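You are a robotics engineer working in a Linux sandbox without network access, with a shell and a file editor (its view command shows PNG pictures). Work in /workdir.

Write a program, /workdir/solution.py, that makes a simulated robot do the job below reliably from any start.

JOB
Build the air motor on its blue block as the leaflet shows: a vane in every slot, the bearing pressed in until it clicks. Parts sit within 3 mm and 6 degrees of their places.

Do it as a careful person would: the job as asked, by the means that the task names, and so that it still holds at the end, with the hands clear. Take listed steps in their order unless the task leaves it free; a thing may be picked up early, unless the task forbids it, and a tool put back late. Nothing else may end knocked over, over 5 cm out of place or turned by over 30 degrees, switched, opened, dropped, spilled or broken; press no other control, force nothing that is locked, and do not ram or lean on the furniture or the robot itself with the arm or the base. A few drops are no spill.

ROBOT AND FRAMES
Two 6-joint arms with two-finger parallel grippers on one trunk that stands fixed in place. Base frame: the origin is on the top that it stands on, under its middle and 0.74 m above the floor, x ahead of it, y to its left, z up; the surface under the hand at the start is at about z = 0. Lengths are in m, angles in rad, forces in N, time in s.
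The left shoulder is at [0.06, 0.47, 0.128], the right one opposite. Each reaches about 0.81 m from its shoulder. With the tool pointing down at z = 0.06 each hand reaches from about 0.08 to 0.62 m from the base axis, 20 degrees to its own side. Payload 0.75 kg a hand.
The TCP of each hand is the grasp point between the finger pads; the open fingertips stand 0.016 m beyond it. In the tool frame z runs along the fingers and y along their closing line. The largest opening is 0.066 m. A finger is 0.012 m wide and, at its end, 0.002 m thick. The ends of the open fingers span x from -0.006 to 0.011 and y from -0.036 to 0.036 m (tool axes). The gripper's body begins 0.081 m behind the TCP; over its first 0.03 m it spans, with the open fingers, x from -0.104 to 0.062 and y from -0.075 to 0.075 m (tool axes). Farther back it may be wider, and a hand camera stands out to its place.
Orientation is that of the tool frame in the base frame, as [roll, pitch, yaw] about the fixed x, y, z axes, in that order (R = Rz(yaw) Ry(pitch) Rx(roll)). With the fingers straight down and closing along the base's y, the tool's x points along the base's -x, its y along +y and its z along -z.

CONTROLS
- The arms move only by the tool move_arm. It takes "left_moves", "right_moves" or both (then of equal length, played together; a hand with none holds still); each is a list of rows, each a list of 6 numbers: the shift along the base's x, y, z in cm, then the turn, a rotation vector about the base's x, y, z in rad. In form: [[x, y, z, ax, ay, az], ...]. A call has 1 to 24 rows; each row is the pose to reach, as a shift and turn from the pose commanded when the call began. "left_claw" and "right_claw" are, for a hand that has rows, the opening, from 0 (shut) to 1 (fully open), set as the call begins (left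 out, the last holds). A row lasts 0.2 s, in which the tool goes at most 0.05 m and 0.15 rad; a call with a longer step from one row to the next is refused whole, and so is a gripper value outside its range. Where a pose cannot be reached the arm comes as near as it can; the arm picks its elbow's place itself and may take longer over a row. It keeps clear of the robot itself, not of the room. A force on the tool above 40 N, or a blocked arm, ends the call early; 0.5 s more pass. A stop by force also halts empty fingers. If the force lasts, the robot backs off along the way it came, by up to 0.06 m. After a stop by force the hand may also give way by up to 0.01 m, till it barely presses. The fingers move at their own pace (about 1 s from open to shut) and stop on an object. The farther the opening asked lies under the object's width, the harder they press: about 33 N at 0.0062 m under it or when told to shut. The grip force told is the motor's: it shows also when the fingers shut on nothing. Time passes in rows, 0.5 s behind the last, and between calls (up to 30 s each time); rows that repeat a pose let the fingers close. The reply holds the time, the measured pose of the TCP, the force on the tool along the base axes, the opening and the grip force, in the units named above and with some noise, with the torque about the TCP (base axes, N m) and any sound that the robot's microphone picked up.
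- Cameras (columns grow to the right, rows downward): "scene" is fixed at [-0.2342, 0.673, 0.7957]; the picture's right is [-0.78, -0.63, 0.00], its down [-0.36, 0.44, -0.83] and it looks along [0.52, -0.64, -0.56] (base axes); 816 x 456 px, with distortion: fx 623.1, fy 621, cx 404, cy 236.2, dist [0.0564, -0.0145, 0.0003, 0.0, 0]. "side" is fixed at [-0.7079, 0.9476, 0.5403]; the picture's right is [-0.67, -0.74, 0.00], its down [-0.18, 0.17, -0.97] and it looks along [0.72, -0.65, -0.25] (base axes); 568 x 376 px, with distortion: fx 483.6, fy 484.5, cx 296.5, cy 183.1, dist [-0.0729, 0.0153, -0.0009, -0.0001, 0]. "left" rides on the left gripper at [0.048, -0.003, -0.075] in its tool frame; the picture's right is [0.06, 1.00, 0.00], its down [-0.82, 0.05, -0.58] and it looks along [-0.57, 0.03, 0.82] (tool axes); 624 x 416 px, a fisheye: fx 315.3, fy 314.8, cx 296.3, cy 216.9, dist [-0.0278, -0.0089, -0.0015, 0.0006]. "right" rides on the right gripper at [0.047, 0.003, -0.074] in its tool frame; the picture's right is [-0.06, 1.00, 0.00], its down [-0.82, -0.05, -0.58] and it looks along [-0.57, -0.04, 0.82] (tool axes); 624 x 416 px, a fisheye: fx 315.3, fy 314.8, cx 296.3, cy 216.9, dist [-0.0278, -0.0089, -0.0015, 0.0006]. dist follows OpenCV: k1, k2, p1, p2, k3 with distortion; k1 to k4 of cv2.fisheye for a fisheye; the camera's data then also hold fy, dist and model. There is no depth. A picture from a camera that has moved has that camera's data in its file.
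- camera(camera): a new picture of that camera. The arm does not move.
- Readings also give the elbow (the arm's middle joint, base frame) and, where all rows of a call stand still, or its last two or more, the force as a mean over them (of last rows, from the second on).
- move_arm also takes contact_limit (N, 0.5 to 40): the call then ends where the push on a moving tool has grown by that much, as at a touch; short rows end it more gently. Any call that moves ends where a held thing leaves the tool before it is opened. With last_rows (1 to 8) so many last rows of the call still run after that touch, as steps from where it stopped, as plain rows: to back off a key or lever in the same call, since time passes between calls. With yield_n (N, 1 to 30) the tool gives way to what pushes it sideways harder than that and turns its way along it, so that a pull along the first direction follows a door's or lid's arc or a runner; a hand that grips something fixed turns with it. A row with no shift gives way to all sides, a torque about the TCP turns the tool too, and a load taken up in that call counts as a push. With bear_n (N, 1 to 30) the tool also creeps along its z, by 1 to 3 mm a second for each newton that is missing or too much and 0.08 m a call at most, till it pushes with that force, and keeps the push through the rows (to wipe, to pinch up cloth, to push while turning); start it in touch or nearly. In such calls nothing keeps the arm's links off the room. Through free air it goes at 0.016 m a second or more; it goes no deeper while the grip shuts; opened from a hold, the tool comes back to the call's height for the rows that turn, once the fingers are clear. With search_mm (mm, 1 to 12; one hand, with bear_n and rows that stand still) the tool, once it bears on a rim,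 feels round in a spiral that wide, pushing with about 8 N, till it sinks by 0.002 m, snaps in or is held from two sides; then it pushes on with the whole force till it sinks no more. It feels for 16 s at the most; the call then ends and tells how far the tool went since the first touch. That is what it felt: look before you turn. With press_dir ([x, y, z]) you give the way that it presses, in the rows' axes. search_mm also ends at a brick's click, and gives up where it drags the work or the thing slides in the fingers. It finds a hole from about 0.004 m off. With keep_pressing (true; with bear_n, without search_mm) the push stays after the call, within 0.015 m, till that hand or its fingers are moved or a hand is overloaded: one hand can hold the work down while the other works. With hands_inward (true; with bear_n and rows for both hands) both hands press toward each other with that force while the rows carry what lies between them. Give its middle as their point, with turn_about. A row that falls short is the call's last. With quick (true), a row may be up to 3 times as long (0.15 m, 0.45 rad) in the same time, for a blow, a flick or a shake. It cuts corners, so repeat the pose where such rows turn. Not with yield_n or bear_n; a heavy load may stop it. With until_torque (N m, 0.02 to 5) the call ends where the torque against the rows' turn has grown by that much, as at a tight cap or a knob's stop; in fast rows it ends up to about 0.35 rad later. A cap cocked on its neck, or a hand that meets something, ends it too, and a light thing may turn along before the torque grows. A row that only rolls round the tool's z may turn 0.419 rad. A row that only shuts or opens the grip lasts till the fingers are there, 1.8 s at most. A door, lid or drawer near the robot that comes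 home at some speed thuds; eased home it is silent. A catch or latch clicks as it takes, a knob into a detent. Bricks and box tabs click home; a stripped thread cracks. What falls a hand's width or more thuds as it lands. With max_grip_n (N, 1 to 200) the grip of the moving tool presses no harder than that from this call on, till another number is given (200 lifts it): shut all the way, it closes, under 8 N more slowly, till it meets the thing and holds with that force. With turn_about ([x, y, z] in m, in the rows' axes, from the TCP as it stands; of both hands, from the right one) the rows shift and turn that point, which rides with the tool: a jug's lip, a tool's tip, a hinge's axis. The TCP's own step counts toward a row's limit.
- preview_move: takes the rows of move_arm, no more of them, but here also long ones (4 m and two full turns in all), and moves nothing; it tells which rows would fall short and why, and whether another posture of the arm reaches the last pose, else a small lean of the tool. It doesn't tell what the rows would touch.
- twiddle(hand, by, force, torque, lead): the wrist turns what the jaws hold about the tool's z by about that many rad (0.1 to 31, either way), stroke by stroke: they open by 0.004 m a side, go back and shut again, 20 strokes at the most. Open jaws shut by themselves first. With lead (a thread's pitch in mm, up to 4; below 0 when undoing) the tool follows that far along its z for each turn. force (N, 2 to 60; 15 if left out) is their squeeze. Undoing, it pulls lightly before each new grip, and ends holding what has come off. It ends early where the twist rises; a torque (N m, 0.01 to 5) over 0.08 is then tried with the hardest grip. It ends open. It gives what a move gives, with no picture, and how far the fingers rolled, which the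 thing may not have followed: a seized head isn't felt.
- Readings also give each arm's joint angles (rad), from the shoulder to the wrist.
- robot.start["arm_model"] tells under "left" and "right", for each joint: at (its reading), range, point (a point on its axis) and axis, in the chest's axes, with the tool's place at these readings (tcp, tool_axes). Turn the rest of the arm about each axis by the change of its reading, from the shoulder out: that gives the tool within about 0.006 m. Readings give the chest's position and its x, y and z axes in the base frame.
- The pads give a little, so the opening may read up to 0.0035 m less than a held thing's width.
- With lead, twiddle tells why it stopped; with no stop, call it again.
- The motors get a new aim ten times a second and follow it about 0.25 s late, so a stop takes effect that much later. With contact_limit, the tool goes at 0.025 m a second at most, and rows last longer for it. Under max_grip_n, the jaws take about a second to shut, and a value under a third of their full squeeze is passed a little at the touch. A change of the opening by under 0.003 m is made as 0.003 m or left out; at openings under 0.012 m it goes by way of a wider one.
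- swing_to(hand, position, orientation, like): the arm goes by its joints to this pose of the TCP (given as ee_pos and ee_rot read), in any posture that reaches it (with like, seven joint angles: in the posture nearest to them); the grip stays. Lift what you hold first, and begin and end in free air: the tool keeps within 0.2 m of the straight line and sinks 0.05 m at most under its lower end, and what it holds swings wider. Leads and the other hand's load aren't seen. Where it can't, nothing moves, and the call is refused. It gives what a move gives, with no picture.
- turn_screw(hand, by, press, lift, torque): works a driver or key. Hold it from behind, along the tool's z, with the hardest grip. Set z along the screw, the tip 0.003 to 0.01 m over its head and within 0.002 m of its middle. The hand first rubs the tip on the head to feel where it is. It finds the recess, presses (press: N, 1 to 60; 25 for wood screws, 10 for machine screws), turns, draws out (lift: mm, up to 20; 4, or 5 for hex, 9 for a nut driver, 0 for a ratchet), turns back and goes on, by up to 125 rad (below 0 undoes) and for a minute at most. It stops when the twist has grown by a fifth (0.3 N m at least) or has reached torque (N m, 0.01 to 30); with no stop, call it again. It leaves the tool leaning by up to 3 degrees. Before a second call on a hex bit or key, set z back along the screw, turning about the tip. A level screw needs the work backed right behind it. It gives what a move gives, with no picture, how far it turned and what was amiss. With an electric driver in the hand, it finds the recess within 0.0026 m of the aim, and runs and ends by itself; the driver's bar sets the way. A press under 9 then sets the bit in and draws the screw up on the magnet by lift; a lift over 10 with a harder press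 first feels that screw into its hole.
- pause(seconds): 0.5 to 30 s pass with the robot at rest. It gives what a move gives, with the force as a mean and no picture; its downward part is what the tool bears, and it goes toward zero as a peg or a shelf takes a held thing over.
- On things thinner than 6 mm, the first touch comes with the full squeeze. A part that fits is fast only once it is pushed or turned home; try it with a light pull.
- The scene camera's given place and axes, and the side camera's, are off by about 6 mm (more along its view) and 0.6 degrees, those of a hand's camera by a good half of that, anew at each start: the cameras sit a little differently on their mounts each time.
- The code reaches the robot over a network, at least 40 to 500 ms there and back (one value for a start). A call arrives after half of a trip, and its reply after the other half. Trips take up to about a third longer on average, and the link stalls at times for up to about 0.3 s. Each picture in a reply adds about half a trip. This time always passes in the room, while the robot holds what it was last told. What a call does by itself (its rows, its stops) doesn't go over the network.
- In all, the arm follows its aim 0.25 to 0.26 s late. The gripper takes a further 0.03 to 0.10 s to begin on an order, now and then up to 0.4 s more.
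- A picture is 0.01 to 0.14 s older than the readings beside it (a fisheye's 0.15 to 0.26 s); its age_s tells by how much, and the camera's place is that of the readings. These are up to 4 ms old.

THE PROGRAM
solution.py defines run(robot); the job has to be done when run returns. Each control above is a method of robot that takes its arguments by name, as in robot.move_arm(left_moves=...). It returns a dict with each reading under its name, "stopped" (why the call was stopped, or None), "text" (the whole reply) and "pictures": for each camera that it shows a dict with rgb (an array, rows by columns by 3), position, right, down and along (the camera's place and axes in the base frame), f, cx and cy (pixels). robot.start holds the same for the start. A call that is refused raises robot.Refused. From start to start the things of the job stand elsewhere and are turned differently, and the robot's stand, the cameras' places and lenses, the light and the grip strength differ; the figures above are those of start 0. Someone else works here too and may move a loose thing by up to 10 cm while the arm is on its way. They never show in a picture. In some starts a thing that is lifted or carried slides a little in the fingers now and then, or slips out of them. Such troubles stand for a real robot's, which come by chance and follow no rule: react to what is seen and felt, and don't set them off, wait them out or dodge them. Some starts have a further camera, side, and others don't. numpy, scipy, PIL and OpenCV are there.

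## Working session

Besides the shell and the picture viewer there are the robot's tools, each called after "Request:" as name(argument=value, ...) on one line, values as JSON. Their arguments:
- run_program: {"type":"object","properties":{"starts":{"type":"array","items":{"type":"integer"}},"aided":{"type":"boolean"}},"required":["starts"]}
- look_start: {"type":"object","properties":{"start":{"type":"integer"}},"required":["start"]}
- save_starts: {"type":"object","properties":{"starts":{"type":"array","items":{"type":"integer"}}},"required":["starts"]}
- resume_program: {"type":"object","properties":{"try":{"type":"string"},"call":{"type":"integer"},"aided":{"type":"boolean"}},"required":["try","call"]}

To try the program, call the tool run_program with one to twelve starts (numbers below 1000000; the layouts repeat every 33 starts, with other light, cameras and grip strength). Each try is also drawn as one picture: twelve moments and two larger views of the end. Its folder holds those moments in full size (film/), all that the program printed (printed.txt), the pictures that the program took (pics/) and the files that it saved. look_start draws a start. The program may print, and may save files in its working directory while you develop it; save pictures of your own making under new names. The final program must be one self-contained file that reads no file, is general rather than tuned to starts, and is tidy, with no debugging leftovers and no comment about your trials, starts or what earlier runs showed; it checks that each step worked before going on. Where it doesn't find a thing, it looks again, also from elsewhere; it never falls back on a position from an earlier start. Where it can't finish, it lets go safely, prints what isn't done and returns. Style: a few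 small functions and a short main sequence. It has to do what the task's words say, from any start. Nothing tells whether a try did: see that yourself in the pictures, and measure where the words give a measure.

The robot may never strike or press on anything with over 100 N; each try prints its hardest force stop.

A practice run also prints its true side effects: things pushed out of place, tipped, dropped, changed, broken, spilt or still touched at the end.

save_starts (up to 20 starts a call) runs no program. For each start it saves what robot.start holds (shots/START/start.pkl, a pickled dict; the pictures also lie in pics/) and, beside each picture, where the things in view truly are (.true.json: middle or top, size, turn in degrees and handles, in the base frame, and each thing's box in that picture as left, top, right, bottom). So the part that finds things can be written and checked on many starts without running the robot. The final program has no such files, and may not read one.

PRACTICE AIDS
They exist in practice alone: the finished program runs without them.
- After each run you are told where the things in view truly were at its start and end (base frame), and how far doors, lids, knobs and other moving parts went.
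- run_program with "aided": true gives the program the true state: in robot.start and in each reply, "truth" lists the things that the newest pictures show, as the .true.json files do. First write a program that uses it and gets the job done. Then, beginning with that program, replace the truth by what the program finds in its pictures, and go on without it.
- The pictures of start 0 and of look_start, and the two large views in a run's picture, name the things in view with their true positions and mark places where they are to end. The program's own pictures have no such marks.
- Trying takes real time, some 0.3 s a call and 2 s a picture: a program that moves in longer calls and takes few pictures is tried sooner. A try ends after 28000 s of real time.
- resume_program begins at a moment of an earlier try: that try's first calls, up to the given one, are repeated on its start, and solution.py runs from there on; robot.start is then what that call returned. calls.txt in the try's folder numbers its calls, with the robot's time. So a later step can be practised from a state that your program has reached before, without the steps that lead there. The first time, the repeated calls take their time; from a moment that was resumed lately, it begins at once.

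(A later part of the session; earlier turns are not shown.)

```bash
cd /workdir && cat src/a_geometry.py src/b_pictures.py src/c_outlines.py
```

```text
"""Builds the air motor on its blue block: cylinder and pin, rotor, six vanes, front plate, bearing."""
import re
from contextlib import suppress
from functools import partial
from itertools import product
from operator import itemgetter

import cv2
import numpy as np
from scipy.linalg import block_diag
from scipy.spatial import KDTree
from scipy.spatial.transform import Rotation

MM = 1e-3
TURN = 2 * np.pi
first = itemgetter(0)


class Trouble(Exception):
    """A step could not be finished."""


class OutOfReach(Trouble):
    """No grip takes a part from where it stands to its place."""


class Slid(Trouble):
    """The held part has moved far in the fingers."""


# ---------------------------------------------------------------- poses

def pose(shift=(0, 0, 0), turn=(0, 0, 0)):
    """Homogeneous matrix from a shift and a rotation vector."""
    T = np.eye(4)
    T[:3, :3] = cv2.Rodrigues(np.array(turn, float))[0]
    T[:3, 3] = shift
    return T


def flat(x, y, yaw, z=0.0):
    return pose((x, y, z), (0, 0, yaw))


def up(height):
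    return pose((0, 0, height))


def spin(yaw):
    return pose(turn=(0, 0, yaw))


def inverse(T):
    U = np.eye(4)
    U[:3, :3] = T[:3, :3].T
    U[:3, 3] = -T[:3, 3] @ T[:3, :3]
    return U


def apply(T, points):
    return np.asarray(points, float) @ T[:3, :3].T + T[:3, 3]


def turn_of(T):
    return Rotation.from_matrix(T[:3, :3]).as_rotvec()


def yaw_of(T):
    return np.arctan2(T[1, 0] - T[0, 1], T[0, 0] + T[1, 1])


def tilt_of(T):
    return np.arccos(np.clip(T[2, 2], -1, 1))


def bearing_of(vector):
    return np.arctan2(vector[1], vector[0])


def wrap(angle, period=TURN):
    return (angle + period / 2) % period - period / 2


def pointing_down(yaw, lean=0.0):
    """Tool orientation whose camera looks towards yaw; the fingers lean that way by lean."""
    return spin(yaw) @ pose(turn=(0, np.pi - lean, 0))


# ---------------------------------------------------------------- arm geometry

UPPER_ARM, FOREARM, HAND = np.array([0.06, 0, 0.3]), 0.3, 0.2
LOWEST = np.array([-3.0, -1.25, 0.25, -2.9, 0.2, -2.95])
HIGHEST = np.array([3.0, 1.19, 3.0, 2.9, 2.14, 2.95])


def tool_at(shoulder, q):
    """TCP pose for the six joint angles."""
    upper = pose(shoulder, (0, 0, q[0])) @ pose(turn=(0, q[1], 0))
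    wrist = upper @ pose(UPPER_ARM, (0, q[2], 0)) @ pose((0, 0, FOREARM), (0, 0, q[3])) @ pose(turn=(0, q[4], 0))
    return wrist @ pose((0, 0, HAND), (0, 0, q[5]))


def joints_for(shoulder, T):
    """Joint angles (elbow up) for a TCP pose; NaN where it is out of reach."""
    w = T[:3, 3] - HAND * T[:3, 2] - shoulder
    d, upper = np.linalg.norm(w), np.linalg.norm(UPPER_ARM)
    if not 0.02 < d < upper + FOREARM:
        return np.full(6, np.nan)
    waist, slope = bearing_of(w), np.arctan2(np.hypot(w[0], w[1]), w[2])
    lift = slope - np.arccos((upper ** 2 + d * d - FOREARM ** 2) / (2 * upper * d)) - np.arctan2(*UPPER_ARM[::2])
    fore = slope + np.arccos((FOREARM ** 2 + d * d - upper ** 2) / (2 * FOREARM * d))
    M = (spin(waist) @ pose(turn=(0, fore, 0))).T @ T
    return np.array([waist, lift, fore - lift, bearing_of(M[:, 2]), tilt_of(M), np.arctan2(M[2, 1], -M[2, 0])])


# ---------------------------------------------------------------- pictures

class Picture:
    def __init__(self, data):
        self.rgb = np.asarray(data['rgb']).astype(np.float32)
        self.eye = pose(data['position'])
        self.eye[:3, :3] = Rotation.from_matrix(np.array([data[k] for k in ('right', 'down', 'along')]).T).as_matrix()
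        self.focal = np.array([data['f'], data.get('fy', data['f'])])
        self.middle = np.array([data['cx'], data['cy']])
        self.dist = np.append(data.get('dist', []), np.zeros(5))
        self.fisheye = data.get('model') == 'fisheye'
        self.mask = np.zeros(self.rgb.shape[:2], np.float32)
        self.mask[3:-3, 3:-3] = 1
        if self.fisheye:
            v, u = np.indices(self.mask.shape)
            self.mask[np.hypot(u - self.middle[0], v - self.middle[1]) > self.focal[0]] = 0

    def pixels(self, X):
        """Pixels of points given in the camera's frame."""
        k = self.dist
        if self.fisheye:
            r = np.hypot(X[..., 0], X[..., 1]) + 1e-12
            t = np.minimum(np.arctan2(r, X[..., 2]), 1.4)
            gain = t * np.polyval([k[3], k[2], k[1], k[0], 1], t * t) / r
            return X[..., :2] * gain[..., None] * self.focal + self.middle
        xy = np.clip(X[..., :2] / np.maximum(X[..., 2:], 1e-3), -1.2, 1.2)
        gain = np.polyval([k[4], k[1], k[0], 1], np.sum(xy * xy, -1))
        return xy * gain[..., None] * self.focal + self.middle

    def sample(self, image, uv):
        uv = uv.astype(np.float32)
        return cv2.remap(image, uv[..., 0], uv[..., 1], cv2.INTER_LINEAR, borderMode=cv2.BORDER_CONSTANT)

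    def cover(self, X):
        """Masks the picture from a finger's outline down to the lower edge."""
        uv = self.pixels(X)
        polygon = np.vstack([uv, [uv[-1, 0], 999], [uv[0, 0], 999]]).round().astype(np.int32)
        cv2.fillPoly(self.mask, [polygon], 0)
        cv2.polylines(self.mask, [polygon], False, 0, 5)

    def blank(self, points):
        """Masks the part of the picture that these points of the room span."""
        uv = self.pixels(apply(inverse(self.eye), points)).round().astype(np.int32)
        cv2.fillConvexPoly(self.mask, cv2.convexHull(uv), 0)

    def edges(self, outline, reach):
        """The strongest fitting edge within reach pixels across each point of an outline in the camera's frame."""
        uv = self.pixels(outline[:, :3])
        along = self.pixels(outline[:, :3] + 1e-4 * outline[:, 3:6]) - uv
        along /= np.linalg.norm(along, axis=-1, keepdims=True) + 1e-12
        normal = along[:, ::-1] * [-1, 1]
        steps = np.arange(-reach - 2.5, reach + 2.51, 0.5)
        grid = uv[:, None] + steps[:, None] * normal[:, None]
        profile = sum(self.sample(self.rgb, grid + k * along[:, None]) for k in (-1, 0, 1)) / 3
        kernel = np.arange(-2, 2.1, 0.5)
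        kernel = -kernel * np.exp(-kernel ** 2)
        fall = np.lib.stride_tricks.sliding_window_view(profile, 9, axis=1) @ (2 * kernel / np.abs(kernel).sum())
        free = self.sample(self.mask, grid[:, 4:-4]) > 0.99
        strength, steps = contrast(fall, outline[:, None, 6:]), steps[4:-4]
        a, b, c = strength[:, :-2], strength[:, 1:-1], strength[:, 2:]
        peaks = np.sqrt(np.maximum(b - 3, 0)) * (b >= a) * (b > c) * free[:, 1:-1]
        best = np.arange(len(uv)), np.argmax(peaks * np.exp(-0.5 * (steps[1:-1] / reach) ** 2), 1)
        a, b, c = a[best], b[best], c[best]
        offset = steps[best[1] + 1] + 0.25 * np.clip((a - c) / np.minimum(a - 2 * b + c, -1e-6), -1, 1)
        return uv + offset[:, None] * normal, normal, free[:, len(steps) // 2], peaks[best] > 0


def contrast(fall, colours):
    """How far a colour falls: along the given weights, or in any way where these are zero."""
    grey = fall.mean(-1)
    anyway = np.sqrt(grey ** 2 + 2 * np.sum((fall - grey[..., None]) ** 2, -1))
    return np.where(np.any(colours != 0, -1), np.sum(fall * colours, -1), anyway)


def in_sight(points, eye, drums):
    """Which points an eye sees past upright drums (radius, low, high in mm)."""
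    ray, clear = eye - points, np.ones(len(points), bool)
    for radius, low, high in (np.reshape(drums, (-1, 3)) + [-0.4, 0.4, -0.4]) * MM:
        enters, leaves = np.clip(np.sort((np.array([[low], [high]]) - points[:, 2]) / (ray[:, 2] + 1e-12), 0), 0, 1)
        nearest = np.clip(-np.sum(points[:, :2] * ray[:, :2], 1) / (np.sum(ray[:, :2] ** 2, 1) + 1e-12), enters, leaves)
        clear &= (enters == leaves) | (np.linalg.norm(points[:, :2] + nearest[:, None] * ray[:, :2], axis=1) > radius)
    return clear


def visible_outlines(things, frames):
    """Each thing's outline in its own frame, without what the others hide of it."""
    outlines = []
    for thing, frame in zip(things, frames):
        outline = thing.outline(inverse(frame)[:3, 3] / MM)
        for other, back in zip(things, map(inverse, frames)):
            if other is not thing:
                points = apply(back @ frame, outline[:, :3])
                outline = outline[(points[:, 2] > other.deck * MM) & in_sight(points, back[:3, 3], other.drums)]
        outlines.append(outline)
    return outlines


def adjust(picture, things, frames, cov, reaches):
    """Fits x, with prior covariance cov, so that the things' outlines at frames(x) lie on the picture's edges.

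    Each outline may also look a little thicker or thinner than it is.
    Returns x, its covariance, and for each thing how many outline points are in view and how many fit.
    """
    n, count = len(cov), len(things)
    root, z = np.linalg.cholesky(cov) @ np.eye(n, n + count), np.zeros(n + count)
    for reach in reaches:
        outlines = visible_outlines(things, frames(root @ z))
        owner = np.repeat(np.arange(count), [len(outline) for outline in outlines])
        found, normal, seen, ok = picture.edges(np.vstack(list(map(placed, frames(root @ z), outlines))), reach)

        def misses(y):
            points = np.vstack([apply(T, outline[:, :3]) for T, outline in zip(frames(root @ y), outlines)])
            return np.sum((picture.pixels(points) - found) * normal, 1) + 0.25 * y[n + owner]

        before = misses(z)
        J = np.stack([(misses(z + d) - before) / 1e-3 for d in 1e-3 * np.eye(len(z))], 1)
        step = np.zeros(len(z))
        for scale in reach / np.array([2, 3, 4, 4]):
            weight = (seen & ok) / (1 + ((before + J @ step) / scale) ** 2) ** 2 / scale ** 2
            H = (J.T * weight) @ J + np.eye(len(z))
            step = -np.linalg.solve(H, (J.T * weight) @ before + z)
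        z = z + step
    fits = seen & ok & (np.abs(misses(z)) < 1)
    counts = [(int(seen[owner == k].sum()), int(fits[owner == k].sum())) for k in range(count)]
    return root @ z, root @ np.linalg.inv(H) @ root.T, counts


# ---------------------------------------------------------------- outlines (sizes in mm)

ANY, BRIGHT = np.zeros(3), np.ones(3) / 3
BLUE, RED, BRASS, BROWN = np.array([[-1, 0, 1], [1, -0.5, -0.5], [0.6, 0, -1.2], [1, -1.4, 0]])
STEEL = np.array([0, 0, 1.0])
ROTOR_DRUMS = ((19.3, 12, 56), (6, 0, 82))
HOLDER_SLOTS = 36 * (np.arange(6) - 2.5)
LAID = pose((-0.0415, 0, 0.02), (0, np.pi / 2, 0))


def curve(points, tangents, colour):
    """Outline rows: point, tangent, and the colour that falls from the tangent's left to its right."""
    return np.hstack([points * MM, np.broadcast_to(tangents, points.shape), np.broadcast_to(colour, points.shape)])


def arc(middle, radius, colour, n, start=0.0, end=TURN):
    a = start + (end - start) * (np.arange(n) + 0.5) / n
    out = np.stack([np.cos(a), np.sin(a), 0 * a], 1)
    return curve(np.array(middle) + radius * out, np.cross([0, 0, 1], out), colour)


def line(a, b, colour, n):
    a, b = np.array(a, float), np.array(b, float)
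    return curve(a + (b - a) * (np.arange(n)[:, None] + 0.5) / n, (b - a) / np.linalg.norm(b - a), colour)


def oblong(x, y, z, colour, spacing):
    corners = np.array([(x, -y, z), (x, y, z), (-x, y, z), (-x, -y, z), (x, -y, z)])
    return np.vstack([line(a, b, colour, max(1, int(np.linalg.norm(b - a) / spacing)))
                      for a, b in zip(corners, corners[1:])])


def flanks(eye, radius, low, high, colour, n, foot=0):
    """The two lines where an eye sees the side of an upright round bar end, and foot points of its lower rim."""
    half = np.arccos(min(radius / (np.hypot(eye[0], eye[1]) + 1e-9), 1))
    ends = bearing_of(eye) + np.array([-half, half])
    (x0, x1), (y0, y1) = radius * np.cos(ends), radius * np.sin(ends)
    rows = np.vstack([line((x1, y1, low), (x1, y1, high), colour, n), line((x0, y0, high), (x0, y0, low), colour, n),
                      arc((0, 0, low), radius, colour, foot, *ends)])
    return rows if half > 0.3 else rows[:0]


def box_rim(eye, half, colour, spacing):
    """The rim of a box that stands on the origin, as an eye sees it."""
    half, middle = np.array(half), np.array([0, 0, half[2]])
    faces = np.vstack([np.eye(3), -np.eye(3)])
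    facing = faces @ (eye - middle) > np.tile(half, 2)
    rows = []
    for front in faces[facing]:
        for back in faces[~facing]:
            along, centre = np.cross(front, back) * half, middle + (front + back) * half
            if along.any():
                rows.append(line(centre - along, centre + along, colour, max(int(2 * np.abs(along).max() / spacing), 6)))
    return np.vstack(rows)


def placed(T, outline):
    return np.hstack([apply(T, outline[:, :3]), outline[:, 3:6] @ T[:3, :3].T, outline[:, 6:]])


def block_outline(eye):
    return np.vstack([oblong(60, 55, 34, BLUE, 5), arc((0, 0, 31.55), 28.66, [1, 0, 0], 50),
                      arc((0, 0, 31.55), 6.3, -BRIGHT, 16), arc((0, 24.7, 31.55), 2.17, -BRIGHT, 10)])


def pin_hole(z):
    """Both rims of the chamfer; either may show more clearly."""
    return np.vstack([arc((0, 24.7, z), radius, -BRIGHT, 9) for radius in (2.22, 2.85)])


def cylinder_outline(eye):
    bottom = arc((0, -2.95, 0), 23.4, ANY, 30)
    through = np.linalg.norm(bottom[:, :2] / MM * (1 - 45 / eye[2]) + eye[:2] * 45 / eye[2] - [0, -2.95], axis=1) < 22
    return np.vstack([arc((0, 0, 45), 28.9, ANY, 50), arc((0, -2.95, 45), 23.7, ANY, 30), bottom[through],
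                      pin_hole(45), flanks(eye, 29, 0, 45, ANY, 8, 16)])


def rotor_face(rim):
    sector = np.vstack([line((8.7, 2.2, 56), (18.4, 2.2, 56), BRIGHT, 4), line((18.4, -2.2, 56), (8.7, -2.2, 56), BRIGHT, 4),
                        arc((0, 0, 56), 19.35, rim, 5, 0.2, TURN / 6 - 0.2)])
    return np.vstack([placed(spin(k * TURN / 6), sector) for k in range(6)])


def rotor_outline(eye):
    outline = np.vstack([rotor_face(ANY), arc((0, 0, 83), 4.9, ANY, 14), flanks(eye, 6, 59, 80, ANY, 6),
                         flanks(eye, 19.6, 12.3, 55, ANY, 6, 20)])
    return outline[in_sight(outline[:, :3], eye * MM, ROTOR_DRUMS)]


def lying_rotor_outline(eye):
    eye = apply(inverse(LAID), eye * MM) / MM
    near = bearing_of(eye)
    outline = np.vstack([flanks(eye, 19.8, 14, 54, ANY, 7), flanks(eye, 6, 60, 81, ANY, 9),
                         *[arc((0, 0, z), radius, ANY, n, near - 1.3, near + 1.3)
                           for z, radius, n in ((12.3, 19.7, 15), (55.8, 19.7, 15), (82.7, 5.2, 6))]])
    return placed(LAID, outline[in_sight(outline[:, :3], eye * MM, ROTOR_DRUMS)])


def lying_rotor_pattern():
    shaft, body = placed(flat(0.028, 0, 0), oblong(13.5, 5.5, 22, BLUE, 2.5)), placed(flat(-0.0075, 0, 0), oblong(22, 17, 30, BLUE, 4))
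    return [shaft[shaft[:, 0] > 0.015], body[(body[:, 0] < 0.014) | (np.abs(body[:, 1]) > 0.007)]]


def plate_outline(eye):
    return np.vstack([arc((0, 0, 11.6), 28.9, ANY, 50), arc((0, 0, 11.6), 14.5, -BRIGHT, 30), arc((0, 0, 6.1), 6.47, ANY, 14),
                      pin_hole(12), flanks(eye, 29, 0.5, 11, ANY, 1, 18)])


def bearing_outline(eye):
    return np.vstack([arc((0, 0, 8), 11.5, RED, 36), arc((0, 0, 8), 8.23, -RED, 26), arc((0, 0, 8), 6.42, ANY, 16)])


def pin_outline(eye):
    near, far = bearing_of(eye), bearing_of(-eye)
    return np.vstack([arc((0, 0, 0.2), 1.6, ANY, 7, near - 1, near + 1), flanks(eye, 2, 1, 20, ANY, 7),
                      arc((0, 0, 68), 1.6, BRASS, 7, far - 1, far + 1), flanks(eye, 2, 21, 67, BRASS, 17)])


def vane_outline(eye):
    return box_rim(eye, (5.5, 1.5, 22), BROWN, 2.2)


def pin_stand_outline(eye):
    return np.vstack([oblong(65, 32, 19, -BLUE, 5), arc((-30, 0, 19), 6.4, -BRIGHT, 16)])


def vane_holder_outline(eye):
    near = [(x, np.copysign(1, eye[0] - x)) for x in HOLDER_SLOTS]
    slots = [line((x + 2.45 * side, -6 * side, 18), (x + 2.45 * side, 6 * side, 18), -BRIGHT, 4) for x, side in near]
    return np.vstack([oblong(112, 23, 18, -BLUE, 5), *slots])


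def finger_edges(opening, sign):
    """Corners along one finger's silhouette in the hand camera, in the tool frame."""
    corners = np.array([(-31.9, 8.5, -69.4), (-16.64, 4.21, -27.05), (-1.36, -0.08, 15.27), (8.56, 0.33, 16.43),
                        (14.77, 15.39, -15.99), (21, 30.5, -48.4)])
    return (corners + [0, opening / MM / 2, 0]) * [1, sign, 1]


def fingers_outline(opening):
    return np.vstack([line(*finger_edges(opening, sign)[k:k + 2], sign * BRIGHT, n)
                      for sign in (1, -1) for k, n in ((1, 16), (2, 6), (3, 16))])


def leaflet_outline(eye):
    return np.vstack([line((-210, -96 + 153 * k, 262 * k), (210, -96 + 153 * k, 262 * k), ANY, 22) for k in np.linspace(0, 1, 16)])


# ---------------------------------------------------------------- the things

TRUNK = np.vstack([arc((-0.33 * np.clip(z - 90, 0, 480), 0, z), 54 if z < 60 else 30 if z < 100 else 22, ANY, 24 if z < 100 else 12)
                   for z in range(10, 700, 20)])[:, :3]
TIPS = pose((0.0036, 0, 0.012))
SIXTH = TURN / 6
SLOTS, ALL_ROUND = np.arange(6) * SIXTH, np.arange(24) * TURN / 24
LYING = np.array([1, 1, 0.1, 1, 1, 20]) * MM
SLIDING = np.array([1.2, 0.3, 2.5, 15, 70, 25]) * MM
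STANDING = np.array([0.4, 0.4, 0.3, 30, 30, 0]) * MM


class Thing:
    """Something seen by its outline. Its pose counts from its parent: the table (None), a hand or another thing.

    drums are its solid round parts (radius, low, high), and deck hides what sticks in it below that height.
    pattern holds the level edges to search for, at the given turns and step. mark is a hole (middle, radius) that tells
    how it is turned, among the multiples of an angle. size is a part's width between the fingers,
    its height, the height at which it is held and the opening to take it with. fallen is how it looks lying on its side.
    """

    def __init__(self, name, outline, drums=(), deck=-np.inf, pattern=(), turns=(0,), step=0.002, mark=None, size=(0, 0, 0, 0)):
        self.name, self.outline, self.drums, self.deck = name, outline, drums, deck
        self.pattern, self.turns, self.step, self.mark, self.fallen = pattern, turns, step, mark, None
        self.width, self.height, self.hold, self.opening = np.array(size) * MM
        self.sides = ALL_ROUND if drums else (0, np.pi)
        self.put(None, None, np.zeros(6))

    def put(self, parent, at, spread):
        self.parent, self.at, self.cov = parent, at, np.diag(np.square(spread) + 1e-12)
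        self.seen, self.fitting, self.found = 0, 0, False
        return self

    def doubt(self, share):
        self.cov = self.cov + np.diag(np.square(share * (SLIDING if self.held else LYING)))

    def shifted(self, x):
        """Held things slide and turn about the fingertips, others about their own origin."""
        change = pose(x[:3], x[3:])
        return TIPS @ change @ inverse(TIPS) @ self.at if self.held else self.at @ change

    @property
    def held(self):
        return isinstance(self.parent, Arm)

    @property
    def lying(self):
        return self.fallen is not None and self.parent is self.fallen

    @property
    def base(self):
        """The thing that stands on the table and carries this one."""
        return self.parent.base if isinstance(self.parent, Thing) else self

    @property
    def known(self):
        return self.base.at is not None

    @property
    def pose(self):
        return self.at if self.parent is None else self.parent.pose @ self.at

    @property
    def points(self):
        rims = [arc((0, 0, z), radius, ANY, 16) for radius, low, high in self.drums for z in (high, (low + high) / 2)]
        return apply(self.pose, np.vstack([self.outline(np.array([200, 100, 300])), *rims])[:, :3])

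    @property
    def share(self):
        return self.fitting / (self.seen + 4)


class Bench:
    """The two arms and what is known of the things on the table."""

    def __init__(self, robot):
        self.robot, self.arms = robot, [Arm(robot, side, self) for side in ('right', 'left')]
        self.leaflet = Thing('leaflet', leaflet_outline, turns=np.arange(-2, -1.15, 0.02), step=0.005, pattern=[
            line((-210, -96, 2), (210, -96, 2), STEEL, 30), line((210, 57, 262), (-210, 57, 262), STEEL, 30)])
        self.block = Thing('block', block_outline, deck=33, turns=np.arange(0, np.pi, 0.06), step=0.003,
                           pattern=[oblong(60, 55, 34, BLUE, 8), arc((0, 0, 32), 29, -BLUE, 30)],
                           mark=((0, 24.7, 31.5), 2.2, np.pi / 2), size=(120, 34, 0, 0))
        self.holder = Thing('vane holder', vane_holder_outline, deck=19, turns=np.arange(0, np.pi, 0.04), step=0.003,
                            pattern=[oblong(112, 23, 18, -BLUE, 7)], size=(46, 18, 11, 60))
        self.stand = Thing('pin stand', pin_stand_outline, deck=20, turns=np.arange(0, np.pi, 0.06), step=0.003,
                           pattern=[oblong(65, 32, 19, -BLUE, 7)], mark=((-30, 0, 19), 6.4, np.pi))
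        self.cylinder = Thing('cylinder', cylinder_outline, [(29, 0, 45)], turns=np.arange(8) * TURN / 8, pattern=[
            arc((0, 0, 45), 29, -BRIGHT, 30), arc((0, 0, 0), 29, -BRIGHT, 30), arc((0, 0, 45), 29, BLUE, 24),
            arc((0, -3, 45), 23.5, -BLUE, 24)], mark=((0, 24.7, 45), 2.2, 0.01), size=(58, 45, 30, 66))
        self.plate = Thing('front plate', plate_outline, [(28.7, 0, 12)], step=0.0015, pattern=[
            arc((0, 0, 12), 29, BLUE, 40), arc((0, 0, 12), 29, BRIGHT, 30), arc((0, 0, 6), 6.5, -BRIGHT, 12)],
            mark=((0, 24.7, 12), 2.2, 0.01), size=(57.5, 12, 6.5, 66))
        self.rotor = Thing('rotor', rotor_outline, ROTOR_DRUMS, turns=np.arange(8) * TURN / 48, step=0.0015,
                           pattern=[rotor_face(STEEL), arc((0, 0, 56), 19.5, BLUE, 24)], size=(12, 83, 70, 34))
        self.rotor.fallen = Thing('lying rotor', lying_rotor_outline, pattern=lying_rotor_pattern(), turns=np.arange(0, TURN, 0.15))
        self.bearing = Thing('bearing', bearing_outline, [(13.8, 0, 8)], step=0.0012, size=(28, 8, 6, 46),
                             pattern=[arc((0, 0, 8), 11.8, RED, 30), arc((0, 0, 8), 7.8, -RED, 20)])
        self.loose = [self.block, self.holder, self.stand, self.cylinder, self.plate, self.rotor, self.bearing]
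        self.pin = Thing('pin', pin_outline, [(2, 0, 68)], size=(4, 68, 27, 24))
        self.pin.put(self.stand, pose((0.038, 0, 0.005)), STANDING * 1.5)
        self.vanes = [Thing('vane', vane_outline, size=(3, 44, 36, 20)).put(
            self.holder, flat(x * MM, 0, np.pi / 2, 0.006), STANDING + 2 * LYING * [0.2, 0.2, 0, 0, 0, 1]) for x in HOLDER_SLOTS]
        self.things, self.stack = [self.leaflet, *self.loose, self.pin, *self.vanes], [self.block]
        self.movable = [self.holder, self.cylinder, self.plate, self.bearing]

    @property
    def carried(self):
        return [thing for thing in self.things if thing.held]

    def nearest(self, point):
        """The arm that carries something, or else the one nearest to a point."""
        return min([part.parent for part in self.carried] or self.arms, key=lambda arm: np.linalg.norm(arm.shoulder - point))

    def obstacles(self, but=None):
        """Points on the robot's trunk and on the known things that are not in a hand, but for one and what it bears."""
        return np.vstack([TRUNK, *[thing.points for thing in self.things
                                   if thing.known and not thing.held and but not in (thing, thing.base)]])
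```

```bash
cd /workdir && cat src/d_arm.py src/e_finding.py
```

```text
# ---------------------------------------------------------------- the arms

WIDE, NEAR, FINE = (30, 20, 12, 8, 4, 2.5, 2.5), (10, 6, 4, 2.5, 2.5), (5, 3, 2.5)
OPEN = 0.066
FRICTION, LAG = np.array([[3, 15, 10, 3, 5, 5], [0, -2, 14, 0, 0, 0]]) * 1e-3
STIFFNESS = np.array([45, 230, 230, 20, 45, 10])
GENTLY = np.array([0.3, 0.7, 0.7, 0.3, 0.7, 0.3])
CRUISING, LEVELS = 0.2, np.arange(0.05, 0.36, 0.03)
BODY = np.array([[(-24, -80, -120), (28, 80, -76)], [(-115, -22, -170), (0, 22, -76)], [(-40, -40, -240), (40, 40, -76)],
                 [(30, -30, -150), (67, 30, -62)]]) * MM


def gap_to_hand(points, shut, opened, load):
    """The least distance of points in the tool frame from a load's boxes and the gripper, which moves between two openings."""
    points = np.column_stack([points[:, 0], np.abs(points[:, 1]), points[:, 2]])
    rise = np.clip(0.016 - points[:, 2:], 0, 0.08)
    finger = ([-0.0014, shut / 2, -0.076] + rise * [-0.36, 0, 0], [0.0086, opened / 2 + 0.002, 0.016] + rise * [0.19, 0.45, 0])
    return min(np.linalg.norm(points - np.clip(points, *box), axis=1).min(initial=0.05) for box in (finger, *BODY, *load))


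def rows_between(a, b):
    """How many rows it takes from one posture to another at an easy pace."""
    poses = [tool_at(np.zeros(3), q) for q in np.linspace(a, b, 5)]
    steps = [inverse(T) @ U for T, U in zip(poses, poses[1:])]
    most = max(max(np.linalg.norm(step[:3, 3]) / 0.036, np.linalg.norm(turn_of(step)) / 0.13) for step in steps)
    return max(4 * most, abs(a[2] - b[2]) / 0.18)


def drawn_in(q):
    return np.array([q[0], -0.35, 1.95, 0, 1.55, q[5]])


def path_through(*corners):
    """Postures a row apart."""
    return [q for a, b in zip(corners, corners[1:]) for q in np.linspace(a, b, 3 + int(rows_between(a, b)))]


class Arm:
    """One arm with its camera. It learns how the true hand differs from the readings and from the commands."""

    def __init__(self, robot, side, bench):
        self.robot, self.side, self.bench, self.reply = robot, side, bench, robot.start
        self.shoulder = np.add(robot.start['chest position'], robot.start['arm_model'][side]['point'][1])
        self.command = self.reading
        self.mount = inverse(self.reading) @ Picture(robot.start['pictures'][side]).eye
        self.errors, self.slack = np.zeros(14), np.zeros(6)
        self.aim, self.lag, self.way = self.joints, LAG, np.zeros(6)
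        self.parked, self.mishaps = False, []

    @property
    def reading(self):
        T = pose(self.reply[self.side + '_ee_pos'])
        T[:3, :3] = Rotation.from_euler('xyz', self.reply[self.side + '_ee_rot']).as_matrix()
        return T

    @property
    def joints(self):
        return joints_for(self.shoulder, self.reading)

    @property
    def opening(self):
        return self.reply[self.side + '_gripper_width']

    @property
    def push(self):
        return self.reply[self.side + '_ft_force'][2]

    @property
    def pose(self):
        return self.hand_at(self.joints + self.slack, self.errors)

    def hand_at(self, q, errors):
        """True hand pose for joint readings; errors are six joint offsets, two sags and the camera's seat."""
        sag = [0, errors[6] * np.sin(q[1] + 0.2), errors[7] * np.sin(q[1] + q[2]), 0, 0, 0]
        return tool_at(self.shoulder, q + errors[:6] + sag)

    def readings_for(self, T):
        q = joints_for(self.shoulder, T)
        return q - self.errors[:6] - [0, self.errors[6] * np.sin(q[1] + 0.2), self.errors[7] * np.sin(q[1] + q[2]), 0, 0, 0]

    def eye_at(self, hand, errors):
        return hand @ self.mount @ pose(errors[8:11], errors[11:14])

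    # seeing

    def picture(self, fingers_hidden=True):
        picture = Picture(self.robot.camera(camera=self.side)['pictures'][self.side])
        picture.eye = self.eye_at(self.pose, self.errors)
        for sign in (1, -1) if fingers_hidden else ():
            corners = finger_edges(self.opening, sign) + np.outer([2, 2, 1, 0, 0, 0], [0, sign, 0])
            rim = np.vstack([line(a, b, ANY, 8) for a, b in zip(corners, corners[1:])])[:, :3]
            picture.cover(apply(inverse(picture.eye) @ self.pose, rim))
        return picture

    def frames(self, things, errors, slack, shifts):
        """The things in the camera's frame, for a guess at all that is unknown."""
        world = {self: self.hand_at(self.joints + slack, errors)}
        for thing, shift in zip(things, np.reshape(shifts, (-1, 6))):
            base = np.eye(4) if thing.parent is None else world[thing.parent] if thing.parent in world else thing.parent.pose
            world[thing] = base @ thing.shifted(shift)
        camera = inverse(self.eye_at(world[self], errors))
        return [camera @ world[thing] for thing in things]

    def fit(self, picture, things, reaches):
        cov = block_diag(np.eye(6) * 0.002 ** 2, *[thing.cov for thing in things])
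        x, cov, counts = adjust(picture, things, lambda x: self.frames(things, self.errors, self.slack + x[:6], x[6:]), cov, reaches)
        for thing, count in zip(things, counts):
            thing.seen, thing.fitting = count
            thing.found = thing.fitting >= max(0.45 * thing.seen - 4, 4 * thing.held) and np.sum(counts, 0)[1] >= 20
        return x, cov

    def look(self, picture, things, reaches=FINE):
        """Measures the things (parents first) and the hand's own slack in one picture, if the lowest and topmost fit."""
        x, cov = self.fit(picture, things, reaches)
        standing = [thing for thing in things if not thing.held]
        if standing and not (standing[0].found and standing[-1].found):
            return False
        self.slack = self.slack + x[:6]
        picture.eye = self.eye_at(self.pose, self.errors)
        for k, thing in enumerate(things):
            own = slice(6 + 6 * k, 12 + 6 * k)
            thing.at, thing.cov = thing.shifted(x[own]), cov[own, own]
        return True

    # moving

    def rows(self, poses):
        rows = [[*(100 * (T[:3, 3] - self.command[:3, 3])), *turn_of(T @ inverse(self.command))] for T in poses]
        return {self.side + '_moves': np.array(rows).tolist()}

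    def admits(self, T):
        """Whether a pose is so far from the arm's own base that the robot goes there, with a little to spare."""
        inward = (self.shoulder - T[:3, 3]) * [1, 1, 0]
        if np.linalg.norm(inward) > 0.26:
            return True
        down = [self.over(pose(0.03 * inward) @ T, height) for height in (0.1, -0.003)]
        way = [*np.linspace(drawn_in(self.aim), drawn_in(down[0]), 6), *np.linspace(drawn_in(down[0]), down[0], 4), down[1]]
        return 'fall short' not in self.robot.preview_move(**self.rows([tool_at(self.shoulder, q) for q in way]))['text']

    def send(self, poses, **options):
        """Plays poses as rows; tells whether they ran to their end."""
        try:
            self.reply = self.robot.move_arm(**self.rows(poses), **options)
        except self.robot.Refused as refusal:
            raise Trouble(f'a move was refused: {refusal}')
        self.command = poses[-1]
        stopped = self.reply['stopped'] or np.abs(joints_for(self.shoulder, self.command) - self.joints)[:3].max() > 0.2
        if stopped and not self.reply['stopped']: print('STOPPED short', joints_for(self.shoulder, self.command), self.joints)  #D
        if stopped or 'bear_n' in options:
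            self.take_up()
        return not stopped

    def take_up(self):
        """Reckons the command anew from the readings."""
        self.aim = self.joints + self.slack
        self.command = tool_at(self.shoulder, self.aim + self.way * FRICTION - self.lag)

    def give(self, q):
        """How far each joint gives for a newton from below."""
        heights = np.array([tool_at(self.shoulder, q + turn)[2, 3] for turn in 1e-4 * np.eye(6)])
        return (heights - tool_at(self.shoulder, q)[2, 3]) / 1e-4 / STIFFNESS

    def follow(self, waypoints, load=0, **options):
        """Goes through joint readings; each joint is commanded ahead by as much as friction and a load hold it back.

        A stretched arm goes slowly, as its friction then reads as a large force.
        """
        if np.isnan(waypoints).any():
            raise Trouble('a place is out of reach')
        poses, q, rest = [], joints_for(self.shoulder, self.command), self.aim
        for self.aim in waypoints:
            turning = np.abs(self.aim - rest) > 0.002
            self.way, rest = np.where(turning, np.sign(self.aim - rest), self.way), np.where(turning, self.aim, rest)
            goal = np.clip(self.aim + self.way * FRICTION - self.lag - load * self.give(self.aim), LOWEST, HIGHEST)
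            n = 1 + int(rows_between(q, goal) / np.clip((min(q[2], goal[2]) - 0.55) / 0.6, 0.25, 1))
            poses += [tool_at(self.shoulder, q + (goal - q) * k / n) for k in range(1, n + 1)]
            q = goal
        return all(self.send(poses[k:k + 24], **options) for k in range(0, len(poses), 24))

    def learn(self, gain=1.0):
        """Takes what the joints have fallen short of their aim as the lag to expect."""
        short = np.clip(self.lag + gain * (self.joints + self.slack - self.aim), -0.07, 0.07) - self.lag
        self.aim, self.lag = self.aim + short, self.lag + short

    def grip(self, opening):
        self.send([self.command] * 2, **{self.side + '_claw': float(np.clip(opening / OPEN, 0, 1))})

    def holds(self, part):
        return max(part.width - 0.003, 0.0009) < self.opening < part.width + 0.002

    def rise(self, height):
        way = [self.over(self.pose, step) for step in np.linspace(0, height, 2 + int(height / 0.007))[1:]]
        for stretch in np.array_split(way, 1 + (height > 0.05)):
            self.learn(GENTLY)
            self.follow(stretch)

    def over(self, T, height):
        """Joint readings for a pose raised straight up, and from the shoulder once the arm is too stretched for that."""
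        for straight in np.linspace(height, 0, 12):
            q = self.readings_for(up(straight) @ T)
            if q[2] > 0.72:
                break
        return q if straight == height else self.above(q, T[2, 3] + height)

    def above(self, q, height):
        """A posture raised till the TCP is at least that high: straight up if it is folded, else from the shoulder."""
        T, folded = self.hand_at(q, self.errors), np.clip(2 * (q[2] - 1.9), 0, 1)
        if folded and height > T[2, 3]:
            q = q + wrap(self.readings_for(up(folded * (height - T[2, 3])) @ T) - self.readings_for(T))
        for _ in range(3):
            tcp = self.hand_at(q, self.errors)[:3, 3]
            q = q - [0, max(height - tcp[2], 0) / max(np.linalg.norm(tcp - self.shoulder), 0.2), 0, 0, 0, 0]
        return q

    def way_down(self, T, height):
        """Joint readings that end at T with every joint last turning its usual way, so that friction repeats."""
        way = [self.over(T, height * share) for share in (1, 1, 1, 0.85, 0.65, 0.45, 0.28, 0.13, 0)]
        return np.array(way) - np.outer([0, 1, 0.4, 0, 0, 0, 0, 0, 0], [0.009, 0, 0, 0.01, 0, 0.012])

    def clearance(self, q, obstacles, openings=(0, OPEN), load=()):
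        """The least distance of the hand and forearm from the obstacles, the table and the arm's own base."""
        hand = self.hand_at(q, self.errors)
        points = np.vstack([apply(inverse(hand), obstacles), apply(inverse(tool_at(self.shoulder, q)), TRUNK)])
        points = points[np.all(np.abs(points + [0.02, 0, 0.07]) < [0.14, 0.13, 0.2], 1)]
        elbow = apply(pose(self.shoulder, (0, 0, q[0])) @ pose(turn=(0, q[1], 0)), UPPER_ARM)
        forearm = apply(hand, [0, 0, -HAND]) - elbow
        along = np.clip((obstacles - elbow) @ forearm / FOREARM ** 2, 0, 1)
        lowest = hand[2, 3] + np.min(BODY * hand[2, :3], axis=1).sum(1).min()
        beside = np.linalg.norm(elbow + along[:, None] * forearm - obstacles, axis=1).min() - 0.04
        x, y, z = (apply(hand, [(0, 0.075, -0.09), (0, -0.075, -0.09)]) - self.shoulder).T
        own_base = np.maximum(np.hypot(x, y) - 0.13, z - 0.025).min()
        return min(gap_to_hand(points, *openings, load), lowest, beside, own_base)

    def lifted(self, path, room):
        """A path at cruising height, but higher or lower where that gives more room; with its cost in front."""
        grid = [[self.above(q, height) for height in LEVELS] for q in path]
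        costs = np.maximum(4 - 100 * np.array([list(map(room, column)) for column in grid]), 0) ** 3
        costs[[0, -1]] = np.cumsum(costs[[0, -1]], 1)
        ways = [(0, [])] * len(LEVELS)
        for column, extra in zip(grid, costs + np.maximum(LEVELS - CRUISING, 60 * (CRUISING - LEVELS))):
            best = [min(ways[max(k - 1, 0):k + 2], key=first) for k in range(len(ways))]
            ways = [(cost + more, way + [q]) for (cost, way), more, q in zip(best, extra, column)]
        return min(ways, key=first)

    def route(self, goal):
        """A way to a posture that keeps clear, swung round at full reach or with the hand drawn in."""
        load = [apply(inverse(self.pose), part.points) for part in self.bench.carried if part.parent is self]
        room = partial(self.clearance, obstacles=self.bench.obstacles(), load=[(points.min(0), points.max(0)) for points in load])
        direct = [self.above(q, CRUISING) for q in path_through(self.above(self.aim, CRUISING), self.above(goal, CRUISING))]
        if min(map(room, direct)) > 0.035:
            return direct
        paths = path_through(self.aim, goal), path_through(self.aim, drawn_in(self.aim), drawn_in(goal), goal)
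        return min([self.lifted(path, room) for path in paths], key=first)[1]

    def travel(self, T):
        """Goes over everything and comes down to T; the other arm makes way."""
        for other in self.bench.arms:
            if other is not self:
                other.park()
        way = self.way_down(T, 0.025)
        if np.isnan(way).any():
            raise Trouble('a place is out of reach')
        near = np.linalg.norm(self.pose[:2, 3] - T[:2, 3]) < 0.02 and np.abs(way[0] - self.aim)[3:].max() < 0.3
        self.slack, self.lag, self.parked = np.zeros(6), LAG, False
        if not self.follow([*([] if near else self.route(way[0])), *way]):
            raise Trouble('the arm met something on its way')
        self.take_up()

    def park(self):
        if not self.parked:
            goal = np.array([0.45 * np.sign(self.shoulder[1]), -0.5, 1.7, 0, 1.9, 0])
            self.parked = self.follow([*self.route(goal), goal])

    def approach(self, T):
        self.follow(self.way_down(T, 0.018))

    def straight(self, T, step=0.004, **options):
        """Moves in a straight line from where the hand is aimed to T."""
        start = self.hand_at(self.aim, self.errors)
        shift, turn = T[:3, 3] - start[:3, 3], turn_of(inverse(start) @ T)
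        n = 1 + int(max(np.linalg.norm(shift) / step, np.linalg.norm(turn) / (8 * step)))
        return self.follow([self.readings_for(pose(shift * s) @ start @ pose(turn=turn * s))
                            for s in np.arange(1, n + 1) / n], **options)


# ---------------------------------------------------------------- finding things

TABLE = np.array([(-0.2, -0.62), (0.68, 0.4)])
OUTLOOKS = ((0.22, -0.46), (0.37, -0.47), (0.48, -0.33), (0.28, -0.3), (0.11, -0.31), (0.07, -0.18), (0.3, -0.14), (0.14, -0.08),
            (0.11, 0.31), (0.26, 0.29), (0.36, 0.18), (0.3, 0.05), (0.14, 0.17), (-0.06, 0.09))
VIEWS = ((0.17, 0, 0), (0.13, 0, 0.4), (0.12, 0.8, 0), (0.12, -0.8, 0), (0.1, 0.3, -0.2), (0.1, -0.3, 0.2))


def search(picture, thing, area, count=3):
    """The best places (score, pose) for a thing's pattern in an area of the table."""
    pattern, step = np.vstack(thing.pattern), thing.step
    rim = int(np.linalg.norm(pattern[:, :2], axis=1).max() / step) + 2
    xs, ys = [np.arange(low - rim * step, high + rim * step, step) for low, high in np.transpose(area)]
    kinds, kind_of = np.unique(pattern[:, [2, 6, 7, 8]], axis=0, return_inverse=True)
    falls = []
    for z, *colour in kinds:
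        uv = picture.pixels(apply(inverse(picture.eye), np.stack(np.meshgrid(xs, ys, z, indexing='ij'), -1)[:, :, 0]))
        plan = cv2.GaussianBlur(picture.sample(np.log(picture.rgb + 12) @ np.float32(colour), uv), (0, 0), 0.8)
        fall = -np.array(np.gradient(plan)) * cv2.erode(picture.sample(picture.mask, uv), np.ones((5, 5)))
        falls.append(fall / (np.hypot(*fall) + 0.025))
    best = np.full((len(xs) - 2 * rim, len(ys) - 2 * rim), -1.0)
    best_turn = np.zeros(best.shape)
    for turn in thing.turns:
        score = np.zeros(best.shape, np.float32)
        for (x, y, _, tx, ty, *_), kind in zip(placed(spin(turn), pattern).tolist(), kind_of.ravel()):
            i, j = rim + round(x / step), rim + round(y / step)
            fall = falls[kind][:, i:i + best.shape[0], j:j + best.shape[1]]
            score += ty * fall[0] - tx * fall[1]
        best_turn[score > best] = turn
        best = np.maximum(best, score)
    places = []
    for _ in range(count):
        i, j = np.unravel_index(np.argmax(best), best.shape)
        places.append((best[i, j] / len(pattern), flat(xs[i + rim], ys[j + rim], best_turn[i, j])))
        cv2.circle(best, (int(j), int(i)), int(0.03 / step), -1, -1)
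    return places


def around(point, reach):
    return np.clip(point[:2] + np.array([[-reach], [reach]]), *TABLE)


def turn_anew(picture, thing):
    """Turns a thing so that its mark, if it has one, lies where a spot stands out most from an even surround."""
    if thing.mark:
        middle, radius, step = thing.mark
        turns, rings = np.arange(0, TURN - 1e-6, step), np.vstack([arc(middle, radius * k, ANY, 12) for k in (0.4, 0.9, 1.5)])
        uv = picture.pixels(np.array([apply(inverse(picture.eye) @ thing.pose @ spin(turn), rings[:, :3]) for turn in turns]))
        colours = np.log(picture.sample(picture.rgb, uv) + 12)
        unlike = np.abs(colours - np.median(colours[:, 24:], 1, keepdims=True)).sum(-1)
        score = unlike[:, :24].mean(1) - 2 * unlike[:, 24:].mean(1) - 9 * (1 - picture.sample(picture.mask, uv).min(1))
        LASTSCORE[:] = [turns, score]  #D
        if score.max() > 0.15 or not thing.held:
            thing.at = thing.at @ spin(turns[np.argmax(score)])
        thing.cov = thing.cov + np.diag([0, 0, 0, 0, 0, 0.02 ** 2])


def reachable(arm, T):
    q = arm.readings_for(T)
    return bool(np.all((q > LOWEST + [0.08, 0.08, 0.65, 0.08, 0.08, 0.08]) & (q < HIGHEST - 0.05)))


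def look_at(arm, point, distance, yaw=0.0, lean=0.0):
    """Points the hand at a place from a distance, past what it holds, leaning outwards or standing off as far as it must."""
    outward, obstacles = bearing_of(point - arm.shoulder), arm.bench.obstacles()
    past = np.array([0.04, 0.12 * np.sign(arm.shoulder[1]), -0.06]) * len(arm.bench.carried)
    for further in (0, 0.04, 0.09, 0.15):
        for more in np.arange(0, 1.05 - lean, 0.1):
            T = pose(point) @ spin(outward) @ pose(turn=(0, -more, 0)) @ pointing_down(yaw, lean) @ pose(past) @ up(-distance - further)
            if reachable(arm, T) and reachable(arm, up(0.025) @ T) and T[2, 3] > 0.12 \
                    and arm.clearance(arm.readings_for(T), obstacles) > 0.035:
                arm.travel(T)
                return True
    return False


def snapshot(*objects):
    return [(item, dict(vars(item))) for item in objects]


def recall(states):
    for item, state in states:
        vars(item).update(state)


def best_guess(arm, picture, things, guesses, least, reaches):
    """Fits the things from each guess at the held or else the lowest one's pose; keeps the best fit if it beats a least share."""
    thing, before = things[-1 if things[-1].held else 0], snapshot(arm, picture, *things)
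    fits = [(least, before)]
    for at in guesses:
        if max(share for share, _ in fits) < 0.9:
            recall(before)
            thing.at = at
            thing.doubt(1 if thing.held else 2)
            arm.look(picture, things, reaches)
            turn_anew(picture, thing)
            arm.look(picture, things, NEAR)
            fits.append((thing.share, snapshot(arm, picture, *things)))
    if len(fits) > 1 and (least < 0.9 or not thing.held): print(' guesses', thing.name, [round(f[0], 2) for f in fits])  #D
    best = max(fits, key=first)[1]
    recall(best)
    return best is not before


def facing(thing, at, yaw):
    """A pose or, for a thing that looks alike from both ends, its half turn if that is nearer to a yaw."""
    return at @ spin(np.pi * (thing.turns[-1] < np.pi and abs(wrap(yaw_of(at) - yaw)) > np.pi / 2))


def clear_view(arm):
    """A new picture, masked where the hand holds something."""
    picture = arm.picture()
    for part in arm.bench.carried:
        picture.blank(part.points)
    return picture


def spot(arm, thing, reach):
    """Seeks a loose thing in a new picture, within reach of where it was."""
    picture, yaw = clear_view(arm), yaw_of(thing.at)
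    guesses = [guess for score, at in search(picture, thing, around(thing.at[:3, 3], reach)) if score > 0.25
               for guess in (facing(thing, at, yaw), flat(*at[:2, 3], yaw))]
    before = thing.at  #D
    found = best_guess(arm, picture, arm.bench.stack if thing is arm.bench.block else [thing], guesses, 0.6, NEAR)
    print(' spot', thing.name, found, thing.seen, thing.fitting, (thing.at - before)[:2, 3] * 1e3, off_truth(thing))  #D
    return found


def locate(bench, thing):
    """Finds a loose thing anew: from close by, from further off if it is not there, and at last on the whole table."""
    for distance, reach, yaw in ((0.1, 0.04, 0), (0.22, 0.13, 0), (0.2, 0.13, 1)) if thing.known else ():
        arm = bench.nearest(thing.pose[:3, 3])
        if look_at(arm, apply(thing.pose, [0, 0, 0.03]), distance, yaw) and spot(arm, thing, reach):
            if reach < 0.1 or look_at(arm, apply(thing.pose, [0, 0, 0.03]), 0.1) and spot(arm, thing, 0.02):
                return
    survey(bench, [thing])


def outlook(bench, point, yaw):
    arm = bench.nearest(point)
    return [(point, clear_view(arm))] if look_at(arm, point, 0.28, yaw, -0.15) else []


def seek(bench, thing, views, yaw):
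    """Checks the likeliest places in the views from close by."""
    places, tried = [], []
    for point, picture in views:
        for other in bench.things:
            if other.known and other.parent is None:
                picture.blank(other.points)
        places += search(picture, thing, around(point, 0.27))
    print('seek', thing.name, [(int(s * 100), near_truth(thing, at)) for s, at in sorted(places, key=lambda place: -place[0])[:5]])  #D
    for _, at in sorted(places, key=lambda place: -place[0]):
        if len(tried) < 4 and all(np.linalg.norm((at - other)[:2, 3]) > 0.02 for other in tried):
            tried.append(at)
            arm = bench.nearest(at[:3, 3])
            if look_at(arm, apply(at, [0, 0, 0.03]), 0.1) and spot(arm, thing.put(None, facing(thing, at, yaw), LYING), 0.025):
                return
    thing.put(None, None, LYING)


def survey(bench, things):
    """Looks over the whole table for the things, and once more with the hands turned."""
    before, yaws = snapshot(*things), [yaw_of(thing.pose) if thing.known else 0 for thing in things]
    for thing in things:
        thing.put(None, None, LYING)
    for yaw in (0, 0.9):
        views = [view for x, y in OUTLOOKS for view in outlook(bench, np.array([x, y, 0]), yaw)]
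        checkpoint('views%d' % DEV['calls'], dict(bench=bench, views=small(views)))  #D
        for thing, former in zip(things, yaws):
            if not thing.known:
                seek(bench, thing, views, former)
            if not thing.known and thing.fallen:
                seek(bench, thing.fallen, views, former)
                thing.put(thing.fallen, LAID, np.zeros(6))
        if all(thing.known for thing in things):
            return
    lost = [(thing, state) for thing, state in before if not thing.known]
    recall(lost)
    raise Trouble('the ' + ' and the '.join(thing.name for thing, _ in lost) + ' cannot be found')


def calibrate(arm, block):
    """Learns the arm's joint offsets and its camera's seat from several views of the block and of the fingers."""
    fingers = Thing('fingers', lambda eye: fingers_outline(arm.opening)).put(arm, np.eye(4), np.zeros(6))
    cov = np.diag(np.array([20, 4, 15, 30, 30, 60, 2, 8, 3, 3, 6, 6, 6, 6, 20, 20, 0.1, 1, 1, 100]) ** 2 * 1e-6)
    arm.errors, good = np.zeros(14), 0
    for view in VIEWS:
        if not look_at(arm, apply(block.pose, [0, 0, 0.034]), *view):
            continue
        picture = arm.picture(False)
        if not good:
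            block.at = search(picture, block, around(block.pose[:3, 3], 0.12))[0][1]
        x, after, counts = adjust(
            picture, [block, fingers],
            lambda x: arm.frames([block, fingers], arm.errors + x[:14], x[20:], np.append(x[14:20], np.zeros(6))),
            block_diag(cov, np.eye(6) * 0.0012 ** 2), WIDE)
        print('calibrate', counts, np.round((arm.errors + x[:14]) * 1e3).astype(int))  #D
        if counts[0][1] > max(60, 0.72 * counts[0][0]):
            arm.errors, block.at, cov, good = arm.errors + x[:14], block.shifted(x[14:20]), after[:20, :20], good + 1
            picture.eye = arm.eye_at(arm.hand_at(arm.joints + x[20:], arm.errors), arm.errors)
            turn_anew(picture, block)
    return block.put(None, block.at, LYING).at if good > 3 else None


def agree(arms, places):
    """Turns each arm's zero about its shoulder so that both find the block at the same place."""
    swings = [[*np.cross([0, 0, 1], at[:3, 3] - arm.shoulder)[:2], 0.3] for arm, at in zip(arms, places)]
    apart = [*(places[1] - places[0])[:2, 3], 0.3 * wrap(yaw_of(inverse(places[0]) @ places[1]), np.pi), 0, 0]
    turns = np.linalg.lstsq(np.vstack([np.transpose(swings) * [1, -1], 0.1 * np.eye(2)]), apart, rcond=None)[0]
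    for arm, turn in zip(arms, turns):
        arm.errors[0] += turn


def overview(bench):
    """Finds the leaflet and the block roughly with the scene camera, before and after the arms make way."""
    for _ in range(2):
        scene = Picture(bench.robot.camera(camera='scene')['pictures']['scene'])
        for thing in (bench.leaflet, bench.block):
            thing.put(None, search(scene, thing, TABLE)[0][1], LYING)
            print('overview', thing.name, off_truth(thing))  #D
        for arm in bench.arms:
            arm.park()


def get_bearings(bench):
    """Calibrates both arms on the block."""
    block, rough = bench.block, bench.block.pose
    arms = sorted(bench.arms, key=lambda arm: -np.linalg.norm(arm.shoulder - rough[:3, 3]))
    places = [calibrate(arm, block) for arm in arms]
    if any(at is None for at in places):
        survey(bench, [block])
        raise Trouble('the block cannot be measured')
    agree(arms, places)
    block.mark = None
    locate(bench, block)
    bench.leaflet.at = pose(np.clip((block.pose - rough)[:3, 3], -0.03, 0.03)) @ bench.leaflet.at
    print('leaflet', off_truth(bench.leaflet))  #D


def find_parts(bench):
    survey(bench, [thing for thing in bench.loose if not thing.known])
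```

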